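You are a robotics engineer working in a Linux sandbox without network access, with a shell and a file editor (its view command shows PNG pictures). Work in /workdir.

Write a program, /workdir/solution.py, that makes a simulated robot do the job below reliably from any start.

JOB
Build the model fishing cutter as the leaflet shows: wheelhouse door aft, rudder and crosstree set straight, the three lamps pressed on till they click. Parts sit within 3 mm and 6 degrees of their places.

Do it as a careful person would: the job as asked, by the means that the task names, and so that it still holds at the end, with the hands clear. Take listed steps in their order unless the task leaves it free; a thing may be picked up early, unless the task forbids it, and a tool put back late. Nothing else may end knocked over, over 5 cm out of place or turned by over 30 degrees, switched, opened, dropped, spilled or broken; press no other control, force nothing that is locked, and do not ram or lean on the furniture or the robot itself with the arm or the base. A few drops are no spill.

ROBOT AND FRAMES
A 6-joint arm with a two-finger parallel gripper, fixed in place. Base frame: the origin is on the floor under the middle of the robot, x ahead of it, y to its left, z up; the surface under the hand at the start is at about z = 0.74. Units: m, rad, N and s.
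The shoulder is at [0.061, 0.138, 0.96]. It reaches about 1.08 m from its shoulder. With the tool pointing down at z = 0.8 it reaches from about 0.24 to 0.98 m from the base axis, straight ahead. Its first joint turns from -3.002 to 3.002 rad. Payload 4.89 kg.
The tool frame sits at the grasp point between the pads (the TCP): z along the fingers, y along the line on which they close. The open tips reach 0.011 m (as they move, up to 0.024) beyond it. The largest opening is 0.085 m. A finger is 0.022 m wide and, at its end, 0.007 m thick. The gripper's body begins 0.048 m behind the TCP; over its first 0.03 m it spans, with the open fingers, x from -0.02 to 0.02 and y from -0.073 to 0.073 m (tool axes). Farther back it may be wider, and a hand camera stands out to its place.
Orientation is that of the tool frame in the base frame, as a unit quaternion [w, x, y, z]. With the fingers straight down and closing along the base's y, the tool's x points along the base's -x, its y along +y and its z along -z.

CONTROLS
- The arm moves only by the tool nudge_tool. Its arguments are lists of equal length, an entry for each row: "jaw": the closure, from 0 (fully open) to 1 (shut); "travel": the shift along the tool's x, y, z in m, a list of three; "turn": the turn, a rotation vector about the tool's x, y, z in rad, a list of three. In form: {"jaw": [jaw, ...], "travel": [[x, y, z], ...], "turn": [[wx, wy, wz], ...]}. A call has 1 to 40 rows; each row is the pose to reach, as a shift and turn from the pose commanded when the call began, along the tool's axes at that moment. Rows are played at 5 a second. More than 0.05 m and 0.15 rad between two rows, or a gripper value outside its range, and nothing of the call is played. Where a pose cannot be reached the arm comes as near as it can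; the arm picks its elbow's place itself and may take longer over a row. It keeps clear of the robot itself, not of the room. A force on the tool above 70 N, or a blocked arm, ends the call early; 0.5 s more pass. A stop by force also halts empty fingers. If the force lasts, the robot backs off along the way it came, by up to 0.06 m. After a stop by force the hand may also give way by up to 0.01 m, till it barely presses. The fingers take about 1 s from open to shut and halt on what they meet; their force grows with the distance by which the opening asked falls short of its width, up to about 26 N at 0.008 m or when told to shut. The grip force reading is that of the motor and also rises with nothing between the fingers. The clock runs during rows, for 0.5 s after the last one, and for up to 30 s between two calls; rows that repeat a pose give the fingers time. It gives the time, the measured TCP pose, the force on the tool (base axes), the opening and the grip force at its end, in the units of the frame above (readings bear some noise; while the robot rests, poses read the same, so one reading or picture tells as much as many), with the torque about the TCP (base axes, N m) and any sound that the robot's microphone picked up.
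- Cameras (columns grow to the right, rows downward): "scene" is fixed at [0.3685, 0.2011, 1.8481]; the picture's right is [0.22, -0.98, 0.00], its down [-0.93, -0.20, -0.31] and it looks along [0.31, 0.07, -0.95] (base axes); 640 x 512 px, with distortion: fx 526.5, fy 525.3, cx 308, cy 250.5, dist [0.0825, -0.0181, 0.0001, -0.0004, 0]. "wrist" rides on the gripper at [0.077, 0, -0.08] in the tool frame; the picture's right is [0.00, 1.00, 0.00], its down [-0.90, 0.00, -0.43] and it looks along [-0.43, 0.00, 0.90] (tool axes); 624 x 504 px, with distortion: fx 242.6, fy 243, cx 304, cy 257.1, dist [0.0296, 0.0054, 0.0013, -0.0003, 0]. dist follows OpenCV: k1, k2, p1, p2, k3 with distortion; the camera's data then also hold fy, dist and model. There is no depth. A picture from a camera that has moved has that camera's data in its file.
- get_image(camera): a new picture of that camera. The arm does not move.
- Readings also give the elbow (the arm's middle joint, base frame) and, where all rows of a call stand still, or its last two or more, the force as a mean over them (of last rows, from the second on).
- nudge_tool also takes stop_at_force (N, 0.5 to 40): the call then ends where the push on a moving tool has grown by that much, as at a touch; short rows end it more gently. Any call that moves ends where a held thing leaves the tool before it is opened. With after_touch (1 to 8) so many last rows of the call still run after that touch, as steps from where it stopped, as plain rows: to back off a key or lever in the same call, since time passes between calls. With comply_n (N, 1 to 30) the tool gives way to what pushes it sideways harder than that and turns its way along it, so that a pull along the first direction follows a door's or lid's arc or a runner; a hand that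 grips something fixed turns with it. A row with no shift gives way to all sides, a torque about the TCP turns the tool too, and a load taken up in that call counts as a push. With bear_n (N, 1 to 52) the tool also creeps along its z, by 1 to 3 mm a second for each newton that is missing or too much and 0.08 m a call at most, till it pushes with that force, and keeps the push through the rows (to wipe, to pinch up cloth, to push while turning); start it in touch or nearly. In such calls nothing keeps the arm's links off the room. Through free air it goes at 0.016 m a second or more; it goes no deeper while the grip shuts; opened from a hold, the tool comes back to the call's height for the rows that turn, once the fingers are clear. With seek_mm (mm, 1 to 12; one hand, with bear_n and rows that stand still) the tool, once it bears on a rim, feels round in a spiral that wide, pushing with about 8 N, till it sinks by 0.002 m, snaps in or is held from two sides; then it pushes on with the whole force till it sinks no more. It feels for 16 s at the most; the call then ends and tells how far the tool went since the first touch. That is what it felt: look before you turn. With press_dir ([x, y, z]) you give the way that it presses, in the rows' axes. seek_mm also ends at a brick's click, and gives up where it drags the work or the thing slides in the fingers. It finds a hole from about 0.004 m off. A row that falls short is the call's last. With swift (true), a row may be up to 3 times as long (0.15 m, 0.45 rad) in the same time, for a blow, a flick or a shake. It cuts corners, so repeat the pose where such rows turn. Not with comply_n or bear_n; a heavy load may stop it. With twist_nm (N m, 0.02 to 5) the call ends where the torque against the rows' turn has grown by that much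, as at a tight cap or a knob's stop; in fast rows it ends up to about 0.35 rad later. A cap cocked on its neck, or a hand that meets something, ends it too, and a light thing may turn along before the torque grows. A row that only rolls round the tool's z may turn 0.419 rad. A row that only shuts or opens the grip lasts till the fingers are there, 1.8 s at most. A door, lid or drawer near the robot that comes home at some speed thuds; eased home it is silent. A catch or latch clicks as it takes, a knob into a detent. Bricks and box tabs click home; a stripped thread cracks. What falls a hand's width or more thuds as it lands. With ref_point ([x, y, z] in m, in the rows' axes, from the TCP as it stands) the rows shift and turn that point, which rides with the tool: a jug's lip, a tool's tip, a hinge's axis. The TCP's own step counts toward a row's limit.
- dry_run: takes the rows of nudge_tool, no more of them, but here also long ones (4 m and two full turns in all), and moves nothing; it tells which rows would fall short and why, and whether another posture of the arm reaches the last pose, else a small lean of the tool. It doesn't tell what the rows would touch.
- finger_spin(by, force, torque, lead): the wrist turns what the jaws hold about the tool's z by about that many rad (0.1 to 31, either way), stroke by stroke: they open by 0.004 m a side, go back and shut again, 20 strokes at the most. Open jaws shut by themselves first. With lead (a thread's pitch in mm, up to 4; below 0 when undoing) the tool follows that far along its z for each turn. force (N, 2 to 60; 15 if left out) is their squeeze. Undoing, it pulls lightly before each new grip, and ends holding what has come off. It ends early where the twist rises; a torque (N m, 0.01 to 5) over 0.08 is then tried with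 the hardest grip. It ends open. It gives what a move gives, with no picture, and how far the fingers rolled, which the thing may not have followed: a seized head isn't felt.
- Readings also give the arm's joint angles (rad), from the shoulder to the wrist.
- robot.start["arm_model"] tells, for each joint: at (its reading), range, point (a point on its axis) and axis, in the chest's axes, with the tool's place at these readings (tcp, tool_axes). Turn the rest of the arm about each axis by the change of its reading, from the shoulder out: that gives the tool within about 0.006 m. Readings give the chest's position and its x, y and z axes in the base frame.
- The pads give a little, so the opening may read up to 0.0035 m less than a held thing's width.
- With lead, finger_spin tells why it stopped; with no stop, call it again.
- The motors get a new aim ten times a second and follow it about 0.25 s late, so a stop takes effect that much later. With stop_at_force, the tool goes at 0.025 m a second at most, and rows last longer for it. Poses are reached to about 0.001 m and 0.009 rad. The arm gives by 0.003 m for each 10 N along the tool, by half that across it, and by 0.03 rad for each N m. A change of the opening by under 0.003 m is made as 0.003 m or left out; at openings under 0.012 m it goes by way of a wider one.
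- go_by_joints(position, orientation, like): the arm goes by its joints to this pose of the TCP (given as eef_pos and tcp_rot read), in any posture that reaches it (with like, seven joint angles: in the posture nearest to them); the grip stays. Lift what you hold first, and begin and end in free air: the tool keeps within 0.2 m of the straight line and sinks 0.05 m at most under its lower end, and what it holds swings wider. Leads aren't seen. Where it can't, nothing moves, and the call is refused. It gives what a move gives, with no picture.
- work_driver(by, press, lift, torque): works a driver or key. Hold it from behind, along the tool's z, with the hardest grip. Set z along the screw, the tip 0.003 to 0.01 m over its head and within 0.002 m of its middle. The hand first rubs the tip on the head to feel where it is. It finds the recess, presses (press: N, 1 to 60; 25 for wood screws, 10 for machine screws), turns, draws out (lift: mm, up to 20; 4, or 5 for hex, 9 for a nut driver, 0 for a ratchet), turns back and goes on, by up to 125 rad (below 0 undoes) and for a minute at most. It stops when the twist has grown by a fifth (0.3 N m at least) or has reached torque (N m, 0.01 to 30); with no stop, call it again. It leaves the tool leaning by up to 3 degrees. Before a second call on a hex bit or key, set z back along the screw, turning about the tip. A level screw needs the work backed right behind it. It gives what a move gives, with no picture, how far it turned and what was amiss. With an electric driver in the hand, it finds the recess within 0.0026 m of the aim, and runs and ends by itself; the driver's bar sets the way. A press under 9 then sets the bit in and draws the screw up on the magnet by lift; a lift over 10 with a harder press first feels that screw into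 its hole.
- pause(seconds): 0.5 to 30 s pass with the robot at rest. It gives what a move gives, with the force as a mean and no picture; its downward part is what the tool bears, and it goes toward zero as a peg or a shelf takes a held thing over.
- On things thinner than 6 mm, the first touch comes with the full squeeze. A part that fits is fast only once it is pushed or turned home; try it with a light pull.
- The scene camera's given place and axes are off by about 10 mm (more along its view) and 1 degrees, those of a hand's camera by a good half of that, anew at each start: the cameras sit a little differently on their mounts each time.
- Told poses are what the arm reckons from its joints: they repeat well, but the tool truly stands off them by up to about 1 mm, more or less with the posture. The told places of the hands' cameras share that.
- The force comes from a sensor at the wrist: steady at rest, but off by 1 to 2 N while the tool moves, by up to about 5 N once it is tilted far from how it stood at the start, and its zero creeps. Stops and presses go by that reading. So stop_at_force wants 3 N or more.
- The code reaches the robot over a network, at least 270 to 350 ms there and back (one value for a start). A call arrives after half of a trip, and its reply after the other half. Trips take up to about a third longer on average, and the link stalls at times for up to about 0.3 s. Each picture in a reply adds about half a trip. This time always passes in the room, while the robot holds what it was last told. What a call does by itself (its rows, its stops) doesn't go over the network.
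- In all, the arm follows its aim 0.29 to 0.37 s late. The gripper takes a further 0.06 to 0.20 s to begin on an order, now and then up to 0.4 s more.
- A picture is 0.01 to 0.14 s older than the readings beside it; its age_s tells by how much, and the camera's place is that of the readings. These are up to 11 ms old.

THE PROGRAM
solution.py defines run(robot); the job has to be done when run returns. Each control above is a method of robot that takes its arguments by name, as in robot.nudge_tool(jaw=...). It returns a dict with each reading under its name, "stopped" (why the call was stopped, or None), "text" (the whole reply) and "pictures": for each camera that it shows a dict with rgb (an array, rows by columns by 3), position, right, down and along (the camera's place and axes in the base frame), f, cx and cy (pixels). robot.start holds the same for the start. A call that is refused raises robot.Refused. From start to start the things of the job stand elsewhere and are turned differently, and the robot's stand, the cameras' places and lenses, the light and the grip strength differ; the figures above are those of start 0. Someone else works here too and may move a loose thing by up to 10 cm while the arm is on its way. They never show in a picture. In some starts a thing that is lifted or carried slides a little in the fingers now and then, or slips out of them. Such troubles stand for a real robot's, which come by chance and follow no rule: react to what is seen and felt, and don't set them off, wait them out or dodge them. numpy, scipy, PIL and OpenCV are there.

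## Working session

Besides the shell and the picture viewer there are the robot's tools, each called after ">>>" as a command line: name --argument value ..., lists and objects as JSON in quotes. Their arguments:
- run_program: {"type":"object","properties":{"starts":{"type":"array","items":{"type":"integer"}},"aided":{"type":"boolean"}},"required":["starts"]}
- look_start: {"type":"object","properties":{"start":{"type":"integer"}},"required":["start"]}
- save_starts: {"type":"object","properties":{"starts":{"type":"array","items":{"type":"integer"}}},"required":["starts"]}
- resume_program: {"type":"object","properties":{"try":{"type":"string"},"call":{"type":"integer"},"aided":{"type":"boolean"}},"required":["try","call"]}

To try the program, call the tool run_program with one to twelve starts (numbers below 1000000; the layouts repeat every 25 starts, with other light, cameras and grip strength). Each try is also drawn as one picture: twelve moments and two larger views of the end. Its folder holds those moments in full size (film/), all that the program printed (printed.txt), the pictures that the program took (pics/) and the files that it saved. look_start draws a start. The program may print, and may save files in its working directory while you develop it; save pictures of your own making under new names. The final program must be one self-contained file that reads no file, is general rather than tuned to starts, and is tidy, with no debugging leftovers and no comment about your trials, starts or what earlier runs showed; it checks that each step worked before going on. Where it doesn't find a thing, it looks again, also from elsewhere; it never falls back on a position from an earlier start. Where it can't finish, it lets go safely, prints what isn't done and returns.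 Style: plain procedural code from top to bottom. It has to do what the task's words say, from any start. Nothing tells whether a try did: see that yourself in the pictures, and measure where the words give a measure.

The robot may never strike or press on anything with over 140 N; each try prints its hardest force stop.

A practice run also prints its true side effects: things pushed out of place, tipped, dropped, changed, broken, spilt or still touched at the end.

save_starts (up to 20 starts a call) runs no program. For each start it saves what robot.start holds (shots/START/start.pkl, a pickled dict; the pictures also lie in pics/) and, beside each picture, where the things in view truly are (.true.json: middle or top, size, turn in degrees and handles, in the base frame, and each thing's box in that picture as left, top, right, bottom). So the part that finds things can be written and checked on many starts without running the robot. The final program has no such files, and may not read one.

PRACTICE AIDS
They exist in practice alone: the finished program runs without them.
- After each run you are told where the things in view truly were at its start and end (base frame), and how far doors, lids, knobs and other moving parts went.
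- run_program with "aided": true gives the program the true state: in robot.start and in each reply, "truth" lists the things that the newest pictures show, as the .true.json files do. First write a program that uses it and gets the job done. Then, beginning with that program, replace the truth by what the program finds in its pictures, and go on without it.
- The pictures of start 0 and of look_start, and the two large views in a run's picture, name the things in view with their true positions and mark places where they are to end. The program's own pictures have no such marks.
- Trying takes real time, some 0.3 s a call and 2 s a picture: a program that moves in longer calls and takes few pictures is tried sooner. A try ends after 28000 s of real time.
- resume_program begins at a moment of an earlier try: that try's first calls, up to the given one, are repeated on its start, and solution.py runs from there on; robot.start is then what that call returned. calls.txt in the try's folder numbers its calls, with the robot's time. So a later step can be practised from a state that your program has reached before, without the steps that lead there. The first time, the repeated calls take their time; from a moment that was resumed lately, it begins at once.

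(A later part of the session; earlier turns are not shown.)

>>> run_program --starts '[0,1,3,5,8,10]' --aided true

```text
start 0: the program ran to its end; ended at 2908 s after 782 calls; force stops 0; side effects: none; picture: runs/012_start0/film.png
truly, at the start (base frame, m): cutter hull middle [0.755, 0.38, 0.821], turned 176.0 degrees; engine casing middle [0.637, 0.015, 0.76], turned -71.0 degrees; wheelhouse middle [0.496, -0.161, 0.76], turned -70.0 degrees; wheelhouse roof middle [0.481, 0.147, 0.744], turned -123.0 degrees; funnel middle [0.718, 0.127, 0.764], turned 99.0 degrees; fish hatch middle [0.603, 0.249, 0.755], turned -98.0 degrees; lifebuoy middle [0.557, 0.495, 0.745], turned 173.0 degrees; fish box middle [0.683, 0.224, 0.751], turned 9.0 degrees; fish box middle [0.74, -0.069, 0.751], turned -19.0 degrees; capstan middle [0.459, 0.483, 0.752], turned -68.0 degrees; main mast middle [0.72, 0.582, 0.822], turned -117.0 degrees; crosstree middle [0.465, -0.065, 0.744], turned -79.0 degrees; mizzen mast middle [0.684, 0.638, 0.82], turned -117.0 degrees; danish flag middle [0.627, 0.649, 0.782], turned -117.0 degrees; rudder middle [0.577, 0.677, 0.792], turned -117.0 degrees; red side lamp middle [0.637, 0.503, 0.747], turned -118.0 degrees
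truly, at the end (base frame, m): cutter hull middle [0.755, 0.38, 0.821], turned 176.0 degrees; engine casing middle [0.835, 0.375, 0.842], turned 176.0 degrees; wheelhouse middle [0.855, 0.373, 0.862], turned 176.0 degrees; wheelhouse roof middle [0.855, 0.374, 0.886], turned 176.0 degrees; funnel middle [0.803, 0.377, 0.866], turned 114.0 degrees; fish hatch middle [0.748, 0.38, 0.842], turned 176.0 degrees; lifebuoy middle [0.748, 0.38, 0.848], turned 161.0 degrees; fish box middle [0.699, 0.383, 0.835], turned -4.0 degrees; fish box middle [0.698, 0.382, 0.853], turned -3.0 degrees; capstan middle [0.615, 0.388, 0.834], turned -79.0 degrees; main mast middle [0.662, 0.387, 0.892], turned -97.0 degrees; crosstree middle [0.664, 0.389, 0.932], turned 24.0 degrees; mizzen mast middle [0.942, 0.368, 0.89], turned 176.0 degrees; danish flag middle [0.931, 0.37, 0.956], turned 180.0 degrees; rudder middle [0.967, 0.364, 0.798], turned 171.0 degrees; red side lamp middle [0.854, 0.357, 0.904], turned -151.0 degrees
Not done (the yellow lamp would not go in its place): yellow lamp.
41 !! mishap: the rudder slipped out; 94 !! mishap: the wheelhouse has shifted
calls 782 sim 2908 real 7412

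start 1: the program ran to its end; ended at 1074 s after 338 calls; force stops 0; side effects: none; picture: runs/012_start1/film.png
truly, at the start (base frame, m): cutter hull middle [0.538, -0.611, 0.821], turned -136.0 degrees; engine casing middle [0.688, -0.801, 0.76], turned -137.0 degrees; wheelhouse middle [0.464, -0.412, 0.76], turned 175.0 degrees; wheelhouse roof middle [0.406, -0.951, 0.744], turned 130.0 degrees; funnel middle [0.554, -0.737, 0.764], turned -44.0 degrees; fish hatch middle [0.355, -0.815, 0.755], turned 22.0 degrees; lifebuoy middle [0.525, -0.35, 0.745], turned -47.0 degrees; fish box middle [0.344, -0.589, 0.751], turned -28.0 degrees; fish box middle [0.125, -0.806, 0.751], turned 79.0 degrees; capstan middle [0.176, -0.669, 0.752], turned 60.0 degrees; main mast middle [0.727, -0.375, 0.822], turned -142.0 degrees; crosstree middle [0.212, -1.006, 0.744], turned 126.0 degrees; mizzen mast middle [0.719, -0.309, 0.82], turned -142.0 degrees; danish flag middle [0.673, -0.274, 0.782], turned -142.0 degrees; rudder middle [0.64, -0.228, 0.792], turned -142.0 degrees; red side lamp middle [0.404, -0.487, 0.747], turned 149.0 degrees
truly, at the end (base frame, m): cutter hull middle [0.538, -0.611, 0.821], turned -136.0 degrees; engine casing middle [0.597, -0.555, 0.842], turned -136.0 degrees; wheelhouse middle [0.611, -0.541, 0.862], turned -136.0 degrees; wheelhouse roof middle [0.61, -0.541, 0.886], turned 44.0 degrees; funnel middle [0.574, -0.577, 0.866], turned -84.0 degrees; fish hatch middle [0.534, -0.616, 0.842], turned 44.0 degrees; lifebuoy middle [0.534, -0.616, 0.848], turned -91.0 degrees; fish box middle [0.498, -0.65, 0.835], turned -136.0 degrees; fish box middle [0.498, -0.65, 0.853], turned 44.0 degrees; capstan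 middle [0.438, -0.709, 0.834], turned 57.0 degrees; main mast middle [0.469, -0.678, 0.892], turned -179.0 degrees; crosstree middle [0.47, -0.678, 0.931], turned 44.0 degrees; masthead lamp middle [0.469, -0.678, 0.963], turned 104.0 degrees
The cutter is built.
53 !! mishap: the wheelhouse is not where it was
calls 338 sim 1074 real 1937

start 3: the program ran to its end; ended at 2422 s after 611 calls; force stops 0; side effects: none; picture: runs/012_start3/film.png
truly, at the start (base frame, m): cutter hull middle [0.47, -0.603, 0.821], turned -135.0 degrees; engine casing middle [0.265, -0.81, 0.76], turned -170.0 degrees; wheelhouse middle [0.298, -0.583, 0.76], turned -149.0 degrees; wheelhouse roof middle [0.172, -0.879, 0.744], turned 166.0 degrees; funnel middle [0.363, -0.531, 0.764], turned -1.0 degrees; fish hatch middle [0.063, -0.728, 0.755], turned -150.0 degrees; lifebuoy middle [0.326, -0.47, 0.745], turned -30.0 degrees; fish box middle [0.56, -0.774, 0.751], turned -99.0 degrees; fish box middle [0.338, -0.879, 0.751], turned -26.0 degrees; capstan middle [0.588, -0.707, 0.752], turned -26.0 degrees; main mast middle [0.773, -0.446, 0.822], turned -144.0 degrees; crosstree middle [0.136, -0.608, 0.744], turned 13.0 degrees; mizzen mast middle [0.767, -0.381, 0.82], turned -144.0 degrees; danish flag middle [0.722, -0.344, 0.782], turned -144.0 degrees; rudder middle [0.689, -0.297, 0.792], turned -144.0 degrees; red side lamp middle [0.533, -0.244, 0.747], turned -101.0 degrees
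truly, at the end (base frame, m): cutter hull middle [0.47, -0.603, 0.821], turned -135.0 degrees; engine casing middle [0.527, -0.545, 0.842], turned -134.0 degrees; wheelhouse middle [0.541, -0.531, 0.862], turned -135.0 degrees; wheelhouse roof middle [0.542, -0.531, 0.886], turned 45.0 degrees; funnel middle [0.505, -0.568, 0.866], turned -38.0 degrees; fish hatch middle [0.466, -0.607, 0.842], turned -135.0 degrees; lifebuoy middle [0.465, -0.607, 0.848], turned -47.0 degrees; fish box middle [0.43, -0.644, 0.835], turned -135.0 degrees; fish box middle [0.43, -0.643, 0.853], turned 45.0 degrees; capstan middle [0.371, -0.702, 0.834], turned -78.0 degrees; main mast middle [0.403, -0.674, 0.892], turned -153.0 degrees; crosstree middle [0.404, -0.676, 0.932], turned 74.0 degrees; mizzen mast middle [0.602, -0.47, 0.89], turned -135.0 degrees; danish flag middle [0.595, -0.479, 0.956], turned -138.0 degrees; rudder middle [0.618, -0.45, 0.798], turned -129.0 degrees; red side lamp middle [0.552, -0.543, 0.904], turned 106.0 degrees
Not done (not found: main mast, yellow lamp): yellow lamp.
29 !! mishap: the casing slipped out; 75 !! mishap: the fingers missed the wheelhouse; 556 !! mishap: the yellow lamp is not where it was
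calls 611 sim 2422 real 5850

start 5: the program ran to its end; ended at 1210 s after 371 calls; force stops 0; side effects: none; picture: runs/012_start5/film.png
truly, at the start (base frame, m): cutter hull middle [0.432, -0.659, 0.821], turned -133.0 degrees; engine casing middle [0.233, -0.848, 0.76], turned -147.0 degrees; wheelhouse middle [0.202, -0.661, 0.76], turned -117.0 degrees; wheelhouse roof middle [0.038, -0.872, 0.744], turned -118.0 degrees; funnel middle [0.422, -0.424, 0.764], turned -59.0 degrees; fish hatch middle [0.439, -0.822, 0.755], turned -76.0 degrees; lifebuoy middle [0.294, -0.621, 0.745], turned 167.0 degrees; fish box middle [0.393, -0.481, 0.751], turned -166.0 degrees; fish box middle [0.096, -0.796, 0.751], turned 61.0 degrees; capstan middle [0.134, -0.609, 0.752], turned 41.0 degrees; main mast middle [0.744, -0.458, 0.822], turned -123.0 degrees; crosstree middle [-0.009, -0.758, 0.744], turned 71.0 degrees; mizzen mast middle [0.716, -0.398, 0.82], turned -123.0 degrees; danish flag middle [0.661, -0.38, 0.782], turned -123.0 degrees; rudder middle [0.614, -0.348, 0.792], turned -123.0 degrees; red side lamp middle [0.384, -0.33, 0.747], turned -144.0 degrees
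truly, at the end (base frame, m): cutter hull middle [0.432, -0.658, 0.821], turned -133.0 degrees; engine casing middle [0.488, -0.599, 0.842], turned -133.0 degrees; wheelhouse middle [0.501, -0.584, 0.862], turned -133.0 degrees; wheelhouse roof middle [0.501, -0.585, 0.886], turned -131.0 degrees; funnel middle [0.466, -0.621, 0.866], turned -91.0 degrees; fish hatch middle [0.428, -0.662, 0.842], turned -134.0 degrees; lifebuoy middle [0.428, -0.662, 0.848], turned 179.0 degrees; fish box middle [0.393, -0.699, 0.835], turned 47.0 degrees; fish box middle [0.393, -0.698, 0.853], turned 47.0 degrees; capstan middle [0.336, -0.76, 0.834], turned 44.0 degrees; main mast middle [0.366, -0.728, 0.892], turned -148.0 degrees; crosstree middle [0.366, -0.728, 0.931], turned 47.0 degrees; mizzen mast middle [0.561, -0.522, 0.89], turned -133.0 degrees; danish flag middle [0.553, -0.53, 0.957], turned -133.0 degrees; rudder middle [0.578, -0.503, 0.798], turned -131.0 degrees; red side lamp middle [0.513, -0.596, 0.904], turned 107.0 degrees
The cutter is built.
24 !! mishap: the casing is not where it was
calls 371 sim 1210 real 2343

start 8: the program ran to its end; ended at 3579 s after 860 calls; force stops 0; side effects: none; picture: runs/012_start8/film.png
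truly, at the start (base frame, m): cutter hull middle [0.457, -0.638, 0.821], turned 43.0 degrees; engine casing middle [0.292, -0.88, 0.76], turned -146.0 degrees; wheelhouse middle [-0.014, -0.876, 0.76], turned 158.0 degrees; wheelhouse roof middle [0.22, -0.622, 0.744], turned 150.0 degrees; funnel middle [0.685, -0.552, 0.764], turned 18.0 degrees; fish hatch middle [0.19, -0.841, 0.755], turned 90.0 degrees; lifebuoy middle [0.445, -0.309, 0.745], turned -120.0 degrees; fish box middle [0.135, -0.785, 0.751], turned 133.0 degrees; fish box middle [0.449, -0.829, 0.751], turned -103.0 degrees; capstan middle [0.488, -0.365, 0.752], turned -53.0 degrees; main mast middle [0.739, -0.472, 0.822], turned -158.0 degrees; crosstree middle [0.169, -0.731, 0.744], turned -143.0 degrees; mizzen mast middle [0.749, -0.406, 0.82], turned -158.0 degrees; danish flag middle [0.714, -0.36, 0.782], turned -158.0 degrees; rudder middle [0.694, -0.306, 0.792], turned -158.0 degrees; red side lamp middle [0.212, -0.54, 0.747], turned 160.0 degrees
truly, at the end (base frame, m): cutter hull middle [0.457, -0.637, 0.821], turned 43.0 degrees; engine casing middle [0.397, -0.691, 0.842], turned 43.0 degrees; wheelhouse middle [0.383, -0.705, 0.862], turned 43.0 degrees; wheelhouse roof middle [0.383, -0.706, 0.886], turned 43.0 degrees; funnel middle [0.42, -0.67, 0.866], turned -40.0 degrees; fish hatch middle [0.462, -0.633, 0.842], turned 43.0 degrees; lifebuoy middle [0.462, -0.634, 0.848], turned -139.0 degrees; fish box middle [0.499, -0.6, 0.853], turned -137.0 degrees; fish box middle [0.498, -0.6, 0.835], turned 43.0 degrees; capstan middle [0.56, -0.543, 0.834], turned -69.0 degrees; main mast middle [0.528, -0.572, 0.892], turned -92.0 degrees; crosstree middle [0.528,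 -0.572, 0.931], turned -47.0 degrees; mizzen mast middle [0.319, -0.764, 0.89], turned 43.0 degrees; danish flag middle [0.328, -0.757, 0.956], turned 47.0 degrees; rudder middle [0.302, -0.783, 0.798], turned 52.0 degrees; red side lamp middle [0.372, -0.694, 0.904], turned 86.0 degrees
Not done (the yellow lamp would not go in its place): yellow lamp.
111 !! mishap: the wheelhouse is not where it was; 191 !! mishap: the way to the red lamp is blocked; 248 !! mishap: the hatch slipped out
calls 860 sim 3579 real 9444

start 10: the program ran to its end; ended at 1292 s after 393 calls; force stops 0; side effects: none; picture: runs/012_start10/film.png
truly, at the start (base frame, m): cutter hull middle [0.409, -0.69, 0.821], turned -137.0 degrees; engine casing middle [0.245, -0.987, 0.76], turned -15.0 degrees; wheelhouse middle [0.409, -0.869, 0.76], turned -143.0 degrees; wheelhouse roof middle [0.141, -0.918, 0.744], turned -82.0 degrees; funnel middle [0.277, -0.611, 0.764], turned -120.0 degrees; fish hatch middle [0.168, -0.605, 0.755], turned 162.0 degrees; lifebuoy middle [0.175, -0.797, 0.745], turned 62.0 degrees; fish box middle [0.341, -0.478, 0.751], turned -149.0 degrees; fish box middle [0.066, -0.839, 0.751], turned -46.0 degrees; capstan middle [0.359, -0.366, 0.752], turned -118.0 degrees; main mast middle [0.787, -0.527, 0.822], turned -150.0 degrees; crosstree middle [0.084, -0.753, 0.744], turned -130.0 degrees; mizzen mast middle [0.788, -0.461, 0.82], turned -150.0 degrees; danish flag middle [0.747, -0.42, 0.782], turned -150.0 degrees; rudder middle [0.72, -0.369, 0.792], turned -150.0 degrees; red side lamp middle [0.553, -0.434, 0.747], turned -147.0 degrees
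truly, at the end (base frame, m): cutter hull middle [0.409, -0.69, 0.821], turned -137.0 degrees; engine casing middle [0.468, -0.635, 0.842], turned -137.0 degrees; wheelhouse middle [0.482, -0.622, 0.862], turned -137.0 degrees; wheelhouse roof middle [0.483, -0.622, 0.886], turned -137.0 degrees; funnel middle [0.445, -0.657, 0.866], turned -139.0 degrees; fish hatch middle [0.404, -0.694, 0.842], turned 43.0 degrees; lifebuoy middle [0.405, -0.694, 0.848], turned 53.0 degrees; fish box middle [0.368, -0.729, 0.835], turned -137.0 degrees; fish box middle [0.368, -0.729, 0.853], turned -137.0 degrees; capstan middle [0.307, -0.787, 0.834], turned -145.0 degrees; main mast middle [0.338, -0.756, 0.892], turned -180.0 degrees; crosstree middle [0.339, -0.757, 0.931], turned -135.0 degrees; mizzen mast middle [0.545, -0.562, 0.89], turned -137.0 degrees; danish flag middle [0.538, -0.571, 0.956], turned -139.0 degrees; rudder middle [0.564, -0.545, 0.798], turned -137.0 degrees; green side lamp middle [0.471, -0.61, 0.904], turned 65.0 degrees
The cutter is built.

calls 393 sim 1292 real 2530
```

```bash
cd /workdir/dev; for s in 0 3 8; do echo "--- $s"; n=$(grep -m1 "== crosstree" ../runs/012_start$s/log.txt | cut -c1-4); python lv.py 012_start$s $n $((n+95)) | grep -v confirm.*0.[789] | cut -c1-170; done
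```

```text
--- 0
320 == flag attempt 1
320  off seat [0.84 0.02 0.01 0.02] False
320 == crosstree attempt 0
320  plan True ((0.35), 68, 'lean', ([0., 0.]), ([465.73, -61.25, 740.18, 0. , 0. , 100.98])) cpu 1968
322  confirm crosstree 1.0 [-3.1 1.39 0.04 0. 0. -0.19]
328  carrier main mast 0.65 [96.03 -0.06 82.44 0.18 0.18 59.95]
328  hover crosstree 0.63 [1.1 0.3 0.4] [0. -0.1 -0.01]
330  play 34 {'saf': 4} [0.1 0.6 10.8] [-0.6 -0.5 0.1] 68.0 stopped in row 27: F
330  lowered [0.11 0.57 0.41]
333  confirm crosstree 0.65 [-0.1 -0.65 1.05 0.06 0.34 0.15]
333 == crosstree attempt 1
333  off seat [0.66 1.05 0.01 0.] False
333 == yellow lamp attempt 0
333  plan False ((3.95), 14.6, 'lean', ([45., 45.]), ([494.93, 45.82, 747.23, 56.55, 70.19, 9.65])) cpu 2068
342  play 16 {'saf': 4} [-0.4 0.2 9.9] [0.3 -3.6 1.] 14.8 stopped in row 9: F
342  lowered [-0.39 0.32 -0.32]
345 == yellow lamp attempt 1
345  plan True ((0.23), 14.6, 'lean', ([0., 0.]), ([551.02, 135.61, 740.23, 0. , -0. , 30.18])) cpu 2140
353  carrier main mast 0.55 [96.31 0.12 82.46 0.21 0.64 59.96]
353  hover yellow lamp 0.62 [-0.4 0.3 -0.] [0.01 -0.43 -0.]
355  play 28 {'saf': 4} [0.8 0.1 20.3] [-0.5 -0.8 0.2] 14.8 stopped in row 12: F
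355  lowered [0.79 0.14 9.72]
356  play 2 {'bear_n': 8, 'seek_mm': 2} [-0.9 0.9 -0.4] [-0.5 -0.8 9.3] 14.8
356  sought [0.28 1.01 9.32]
357  play 2 {'bear_n': 8, 'seek_mm': 4} [1. -0.8 0.2] [-0.7 -0.4 7.5] 14.8
357  sought [1.16 0.13 9.52]
360  carrier main mast 0.56 [96.47 0.18 82.44 0.44 1.29 59.97]
360  hover yellow lamp 0.55 [-0.4 0.3 -0.] [-0.03 -0.67 -0.]
362  play 27 {'saf': 4} [-0.5 0.6 19.9] [-0.5 -0.3 0.6] 14.8 stopped in row 12: F
362  lowered [-0.55 0.61 9.46]
363  play 2 {'bear_n': 8, 'seek_mm': 2} [2. 0.4 -0.6] [-1.1 -0.8 8.] 14.8
363  sought [1.55 0.76 8.86]
364  play 20 {'saf': 4} [0.5 -0.4 19.2] [-0.8 -0.4 0.9] 14.8 stopped in row 5: F
364  lowered [2.36 0.46 9.07]
365  play 2 {'bear_n': 8, 'seek_mm': 4} [0.6 0.3 0.1] [-0.4 -0.4 6.2] 14.8
365  sought [2.83 0.69 9.16]
368  carrier main mast 0.55 [96.86 0.36 82.45 0.57 1.51 59.95]
368  hover yellow lamp 0.57 [-0.6 0.3 -0.] [0. -0.57 0.]
370  play 27 {'saf': 4} [0.1 -0.5 20.] [0. -0.6 0.5] 14.8 stopped in row 11: F
370  lowered [0.1 -0.52 9.32]
371  play 2 {'bear_n': 8, 'seek_mm': 2} [2. 0.5 -0.4] [-0.7 0.2 7.5] 14.8
371  sought [2.29 0.06 8.93]
372  play 20 {'saf': 4} [0.3 0.1 19.2] [-0.5 -0.5 1.] 14.8 stopped in row 5: F
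372  lowered [2.52 0.16 9.13]
373  play 2 {'bear_n': 8, 'seek_mm': 4} [-0.3 -0.8 -0.2] [-1.2 -0.5 7.5] 14.8
373  sought [2.1 -0.72 8.92]
374  play 20 {'saf': 4} [0.4 0.3 19.2] [-0.7 -0.3 0.7] 14.8 stopped in row 5: F
374  lowered [2.49 -0.35 9.12]
379  play 17 {'saf': 4} [0.2 0.1 10.4] [-0.5 0.1 -0.2] 14.8 stopped in row 9: F
379  lowered [0.14 0.06 -0.23]
382 == yellow lamp attempt 2
382  plan True ((0.88), 14.6, 'lean', ([0., 2.]), ([641.82, 105.15, 740.27, 0. , 0. , 29.69])) cpu 2907
390  carrier main mast 0.54 [97.14 0.34 82.4 0.6 1.6 59.97]
390  hover yellow lamp 0.59 [-0.4 0.3 -0.] [0.02 -0.36 0.]
392  play 27 {'saf': 4} [-0.3 0.1 19.8] [-0.8 -0.6 -0.1] 14.8 stopped in row 11: F
392  lowered [-0.32 0.06 9.5]
393  play 2 {'bear_n': 8, 'seek_mm': 2} [-0.7 1.4 -0.3] [-0.4 -0.5 7.] 14.8
393  sought [-1. 1.37 9.19]
394  play 2 {'bear_n': 8, 'seek_mm': 4} [1.2 -0.2 0.1] [-0.7 -0.6 7.7] 14.8
394  sought [0.39 1.13 9.3]
397  carrier main mast 0.5 [97.33 0.44 82.43 0.65 1.86 59.97]
397  hover yellow lamp 0.59 [-0.4 0.2 -0.] [0.03 -0.38 0.]
399  play 27 {'saf': 4} [0.2 0.6 20.] [-0.4 -0.3 0.3] 14.8 stopped in row 12: F
399  lowered [0.24 0.56 9.56]
400  play 2 {'bear_n': 8, 'seek_mm': 2} [1.5 -0.1 -0.2] [-0.6 -0.4 7.2] 14.8
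400  sought [1.97 0.79 9.38]
401  play 2 {'bear_n': 8, 'seek_mm': 4} [0.2 -1. -0.2] [0. -0.3 6.9] 14.8
401  sought [2.1 -0.26 9.17]
404  carrier main mast 0.58 [97.28 0.71 82.5 0.74 2.01 59.96]
404  hover yellow lamp 0.59 [-0.5 0.2 -0.] [0.02 -0.37 0.]
406  play 27 {'saf': 4} [-0.3 0.4 20.4] [-0.1 0. 0.] 14.8 stopped in row 11: F
406  lowered [-0.32 0.42 9.61]
407  play 2 {'bear_n': 8, 'seek_mm': 2} [-0.2 1.9 -0.3] [-0.6 -0.1 6.5] 14.8
407  sought [-0.39 2.31 9.31]
408  play 2 {'bear_n': 8, 'seek_mm': 4} [1.5 -0.8 -0.1] [-0.2 0.2 6.7] 14.8
408  sought [1.03 1.65 9.21]
413  play 17 {'saf': 4} [-0.1 0.3 11.3] [-0.4 -0.7 -0.7] 14.8 stopped in row 8: F
413  lowered [-0.1 0.25 0.55]
--- 3
291 == flag attempt 1
291  off seat [2.74 0.35 0.01 0.] False
291 == crosstree attempt 0
291  plan True ((0.61), 68, 'lean', ([0., 0.]), ([137.78, -607.82, 741.04, -0. , -0. , -167.11])) cpu 1782
300  carrier main mast 0.62 [96.37 0.19 81.97 0.54 -0.64 -45.07]
300  hover crosstree 0.79 [0.3 0.1 -0.1] [-0.13 -0.49 0.12]
302  play 34 {'saf': 4} [0.7 -0.6 10.6] [-0.1 -0.6 0.7] 68.0 stopped in row 28: F
302  lowered [0.68 -0.57 -0.38]
305 == crosstree attempt 1
305  off seat [0.76 -0.03 0. 0.01] False
305 == yellow lamp attempt 0
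305  plan False ((4.0), 14.6, 'lean', ([45., 45.]), ([477.25, -389.14, 748.09, 96. , 7.94, -62.27])) cpu 1893
315  play 16 {'saf': 4} [0.1 -0.5 9.] [-0.9 -1.4 1.7] 14.8 stopped in row 11: F
315  lowered [0.07 -0.5 -1.21]
318 == yellow lamp attempt 1
318  plan True ((0.22), 14.6, 'lean', ([0., 1.]), ([195.7 , -700.13, 741.25, 0. , 0. , -44.99])) cpu 1987
326  carrier main mast 0.47 [95.67 0.43 81.87 1.12 -0.23 -44.97]
326  hover yellow lamp 0.88 [-0.4 0.2 -0.] [-0.01 -0.69 -0.]
328  play 27 {'saf': 4} [0.7 0.2 21.2] [-0.7 -0.9 0.5] 14.8 stopped in row 10: F
328  lowered [0.69 0.17 10.78]
329  play 2 {'bear_n': 8, 'seek_mm': 2} [1.8 -0.1 -0.2] [-1. -0.6 7.3] 14.8
329  sought [2.67 0.09 10.58]
330  play 2 {'bear_n': 8, 'seek_mm': 4} [-0.4 -1.2 0.] [-0.4 -1.1 7.] 14.8
330  sought [2.32 -1.15 10.58]
333  carrier main mast 0.49 [95.77 0.28 81.8 1.63 -0.23 -44.97]
333  hover yellow lamp 0.9 [-0.5 0.2 0.] [-0.03 -0.84 -0.]
335  play 27 {'saf': 4} [0.7 0.5 21.2] [-0.7 -0.9 1.2] 14.8 stopped in row 10: F
335  lowered [0.64 0.44 10.55]
336  play 2 {'bear_n': 8, 'seek_mm': 2} [1. 1.5 -0.2] [-0.7 -0.6 8.4] 14.8
336  sought [1.61 1.8 10.35]
337  play 2 {'bear_n': 8, 'seek_mm': 4} [-1. -0.6 -0.3] [-0.9 -0.7 7.7] 14.8
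337  sought [0.75 1.17 10.05]
340  carrier main mast 0.48 [95.73 0.66 81.65 2.38 -0.36 -44.93]
340  hover yellow lamp 0.86 [-0.5 0.2 0.] [0.02 -1.03 -0.]
342  play 28 {'saf': 4} [0.6 -0.5 21.6] [-0.3 -1. 0.7] 14.8 stopped in row 11: F
342  lowered [0.54 -0.52 10.83]
343  play 2 {'bear_n': 8, 'seek_mm': 2} [1.2 0.7 -0.4] [-0.6 -0.4 7.2] 14.8
343  sought [1.8 0.05 10.44]
344  play 2 {'bear_n': 8, 'seek_mm': 4} [0.6 -0.8 0.] [-0.3 -0.9 6.9] 14.8
344  sought [2.54 -0.77 10.44]
349  play 17 {'saf': 4} [-0.6 -0. 11.3] [-0.3 -0.7 -0.4] 14.8 stopped in row 10: F
349  lowered [-0.65 -0. 0.39]
352 == yellow lamp attempt 2
352  plan True ((0.31), 14.6, 'lean', ([0., 2.]), ([435.77, -333.47, 741.12, 0. , 0. , -15.11])) cpu 2651
360  carrier main mast 0.47 [95.97 0.9 81.61 3.11 -0.38 -44.9]
360  hover yellow lamp 0.79 [-0.5 0.2 -0.] [0.01 -0.57 0.]
362  play 27 {'saf': 4} [-0.4 0.3 21.6] [-0.4 -0.9 0.1] 14.8 stopped in row 10: F
362  lowered [-0.41 0.3 10.78]
363  play 2 {'bear_n': 8, 'seek_mm': 2} [1.4 -1.4 -0.1] [-0.4 -0.2 6.9] 14.8
363  sought [0.98 -1.2 10.69]
364  play 2 {'bear_n': 8, 'seek_mm': 4} [-1.3 0.3 -0.2] [-0.1 -1.1 7.2] 14.8
364  sought [-0.13 -0.87 10.49]
367  carrier main mast 0.49 [96.2 1.19 81.55 3.76 -0.44 -44.87]
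367  hover yellow lamp 0.78 [-0.6 0.2 -0.] [-0.03 -0.88 -0.]
369  play 27 {'saf': 4} [-0.5 -0. 21.3] [0.1 -0.6 0.5] 14.8 stopped in row 10: F
369  lowered [-0.45 -0. 11.1]
370  play 2 {'bear_n': 8, 'seek_mm': 2} [1.8 -1.3 -0.5] [-0.4 -0.6 6.8] 14.8
370  sought [1.47 -1.43 10.61]
371  play 2 {'bear_n': 8, 'seek_mm': 4} [-0.2 -1.6 -0.1] [-0.2 -0.3 7.3] 14.8
371  sought [1.3 -3.11 10.52]
374  carrier main mast 0.45 [96.01 0.99 81.56 3.79 -0.38 -44.83]
374  hover yellow lamp 0.79 [-0.8 0.2 0.] [0.01 -0.88 0.]
376  play 27 {'saf': 4} [0.6 -0.4 20.9] [-0.1 -0.5 0.9] 14.8 stopped in row 10: F
376  lowered [0.6 -0.36 10.66]
377  play 2 {'bear_n': 8, 'seek_mm': 2} [0.3 0.7 -0.3] [0. -1.1 6.4] 14.8
377  sought [1. 0.08 10.39]
378  play 2 {'bear_n': 8, 'seek_mm': 4} [0.3 -1.1 0.] [0. -0.4 8.5] 14.8
378  sought [1.22 -1.03 10.38]
383  play 17 {'saf': 4} [-0.1 -0.6 10.8] [-0.1 -0.4 0.3] 14.8 stopped in row 10: F
383  lowered [-0.14 -0.61 0.17]
386 == yellow lamp attempt 3
386  plan True ((0.63), 14.6, 'lean', ([8., 11.]), ([195.6 , -694.18, 741.11, 0. , 0. , -45.41])) cpu 3307
--- 8
382 == flag attempt 2
382  off seat [1.45 -0. 0. 0.] False
382 == crosstree attempt 0
382  plan True ((0.47), 68, 'lean', ([0., 1.]), ([124.26, -753.69, 740.54, 0. , 0. , 76.48])) cpu 2787
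384  confirm crosstree 1.0 [0.58 0.69 0.1 0. 0. -0.15]
390  carrier main mast 0.64 [94.5 -0.19 82.72 0.91 0.71 135.04]
390  hover crosstree 0.86 [0.5 0.2 0.2] [0.17 -0.07 -0.14]
392  play 34 {'saf': 4} [-0.2 -0.6 9.8] [-0.6 0.3 1.8] 68.0 stopped in row 28: F
392  lowered [-0.2 -0.6 -0.42]
395 == crosstree attempt 1
395  off seat [0.37 0.49 0.02 0.] False
395 == yellow lamp attempt 0
395  plan False ((4.09), 14.6, 'lean', ([45., 45.]), ([356.83, -543.65, 747.59, 95.43, -73.28, -119.3])) cpu 2889
404  play 17 {'saf': 4} [-0.3 -0. 10.1] [-0.9 6.8 3.3] 14.8 stopped in row 10: F
404  lowered [-0.32 -0.03 -0.88]
407 == yellow lamp attempt 1
407  plan True ((0.23), 14.6, 'lean', ([0., 1.]), ([460.21, -368.13, 740.62, 0. , 0. , -164.42])) cpu 2985
415  carrier main mast 0.18 [94.05 -0.2 82.8 1.95 1.07 134.99]
415  hover yellow lamp 0.58 [-0.6 0.2 -0.] [0.02 -0.96 -0.]
417  play 27 {'saf': 4} [-0.6 0.2 20.] [-0.6 -0.7 1.5] 14.8 stopped in row 11: F
417  lowered [-0.62 0.23 9.63]
418  play 2 {'bear_n': 8, 'seek_mm': 2} [0.9 0.5 -0.1] [-0.5 -0.6 7.6] 14.8
418  sought [0.32 0.4 9.54]
419  play 2 {'bear_n': 8, 'seek_mm': 4} [0.2 -0.5 0.] [-0.8 -0.2 7.5] 14.8
419  sought [0.59 -0.12 9.54]
422  carrier main mast 0.14 [93.78 -0.34 82.72 2.4 1.76 135.03]
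422  hover yellow lamp 0.58 [-0.6 0.2 -0.] [0.06 -0.78 0.]
424  play 27 {'saf': 4} [0.1 -0.1 20.6] [-0.2 0.5 1.7] 14.8 stopped in row 11: F
424  lowered [0.11 -0.14 9.8]
425  play 2 {'bear_n': 8, 'seek_mm': 2} [1.6 1.1 -0.5] [-0.6 0.1 7.6] 14.8
425  sought [1.75 0.78 9.31]
426  play 2 {'bear_n': 8, 'seek_mm': 4} [-0.5 -0.1 0.] [-0.3 0.7 8.1] 14.8
426  sought [1.24 0.78 9.31]
429  carrier main mast 0.2 [93.81 -0.3 82.76 2.7 1.63 134.96]
429  hover yellow lamp 0.58 [-0.6 0.2 -0.] [0.01 -1.07 -0.]
431  play 27 {'saf': 4} [0. -0.3 20.4] [-0.3 0. 1.8] 14.8 stopped in row 11: F
431  lowered [0.04 -0.34 9.72]
432  play 2 {'bear_n': 8, 'seek_mm': 2} [1.7 -0.8 -0.3] [-1.1 0.1 7.9] 14.8
432  sought [1.7 -1.35 9.43]
433  play 2 {'bear_n': 8, 'seek_mm': 4} [0.1 -1.3 -0.2] [0.4 0. 8.2] 14.8
433  sought [1.93 -2.7 9.24]
438  play 16 {'saf': 4} [-0.7 -0.6 10.] [0.6 -0.5 1.2] 14.8 stopped in row 9: F
438  lowered [-0.7 -0.55 -0.09]
441 == yellow lamp attempt 2
441  plan True ((0.43), 14.6, 'lean', ([8., 8.]), ([339.42, -428.03, 740.64, 0. , 0. , 179.83])) cpu 3665
449  base hull 0.77 [1.11 -0.02 0.32 0. 0. 0.03]
449  carrier main mast 0.21 [93.67 -0.46 82.71 2.51 2.1 135.]
449  hover yellow lamp 0.64 [-0.4 0.2 -0.] [-0.01 -0.44 -0.]
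451  play 28 {'saf': 4} [0.2 0.2 20.2] [-0.2 0.7 1.6] 14.8 stopped in row 11: F
451  lowered [0.25 0.15 9.28]
452  play 2 {'bear_n': 8, 'seek_mm': 2} [0.8 0.8 -0.1] [-1. 1. 8.2] 14.8
452  sought [1.32 0.81 9.17]
453  play 2 {'bear_n': 8, 'seek_mm': 4} [0.8 -0.9 -0.2] [-0.5 1.2 8.1] 14.8
453  sought [1.91 -0.26 8.98]
454  play 20 {'saf': 4} [0.1 0. 19.2] [-0.5 0.4 1.7] 14.8 stopped in row 5: F
454  lowered [2.09 -0.23 9.18]
457  carrier main mast 0.34 [93.78 -0.3 82.79 2.89 1.69 134.9]
457  hover yellow lamp 0.59 [-0.4 0.2 -0.] [-0.02 -0.43 -0.]
459  play 27 {'saf': 4} [-0.7 -0.2 19.3] [-0.8 0.8 1.5] 14.8 stopped in row 12: F
459  lowered [-0.67 -0.21 9.13]
460  play 2 {'bear_n': 8, 'seek_mm': 2} [1.6 -0.6 -0.3] [-0.7 1.1 9.2] 14.8
460  sought [0.9 -1.02 8.83]
461  play 20 {'saf': 4} [0.1 -0.3 19.3] [-0.7 1.1 2.7] 14.8 stopped in row 5: F
461  lowered [1.04 -1.26 9.12]
462  play 2 {'bear_n': 8, 'seek_mm': 4} [-0.2 -0.6 -0.3] [-0.5 1.7 9.1] 14.8
462  sought [0.92 -1.97 8.82]
463  play 20 {'saf': 4} [0.5 -0.3 19.3] [-1.2 1.8 2.5] 14.8 stopped in row 5: F
463  lowered [1.14 -2.14 9.14]
466  carrier main mast 0.17 [93.42 -0.36 82.8 3.17 1.89 134.86]
466  hover yellow lamp 0.61 [-0.4 0.2 -0.] [0.04 -0.45 0.01]
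468  play 28 {'saf': 4} [0. -0.1 19.4] [-0.7 0.7 2.] 14.8 stopped in row 12: F
468  lowered [0.01 -0.1 8.78]
469  play 2 {'bear_n': 8, 'seek_mm': 2} [0.8 -1. -0.3] [-0.3 1.3 7.9] 14.8
469  sought [0.71 -1.14 8.49]
470  play 20 {'saf': 4} [0.5 0.3 19.3] [-0.3 0.8 2.] 14.8 stopped in row 5: F
470  lowered [1.27 -1.06 8.78]
471  play 2 {'bear_n': 8, 'seek_mm': 4} [0.2 -0.9 -0.2] [-0.4 1.6 8.7] 14.8
471  sought [1.4 -1.94 8.59]
472  play 20 {'saf': 4} [0.1 -0.3 19.2] [-0.4 0.6 1.8] 14.8 stopped in row 5: F
472  lowered [1.5 -2.09 8.79]
477  play 17 {'saf': 4} [0.4 0.4 10.2] [-0.4 0.4 1.5] 14.8 stopped in row 9: F
477  lowered [0.37 0.38 -0.44]
```

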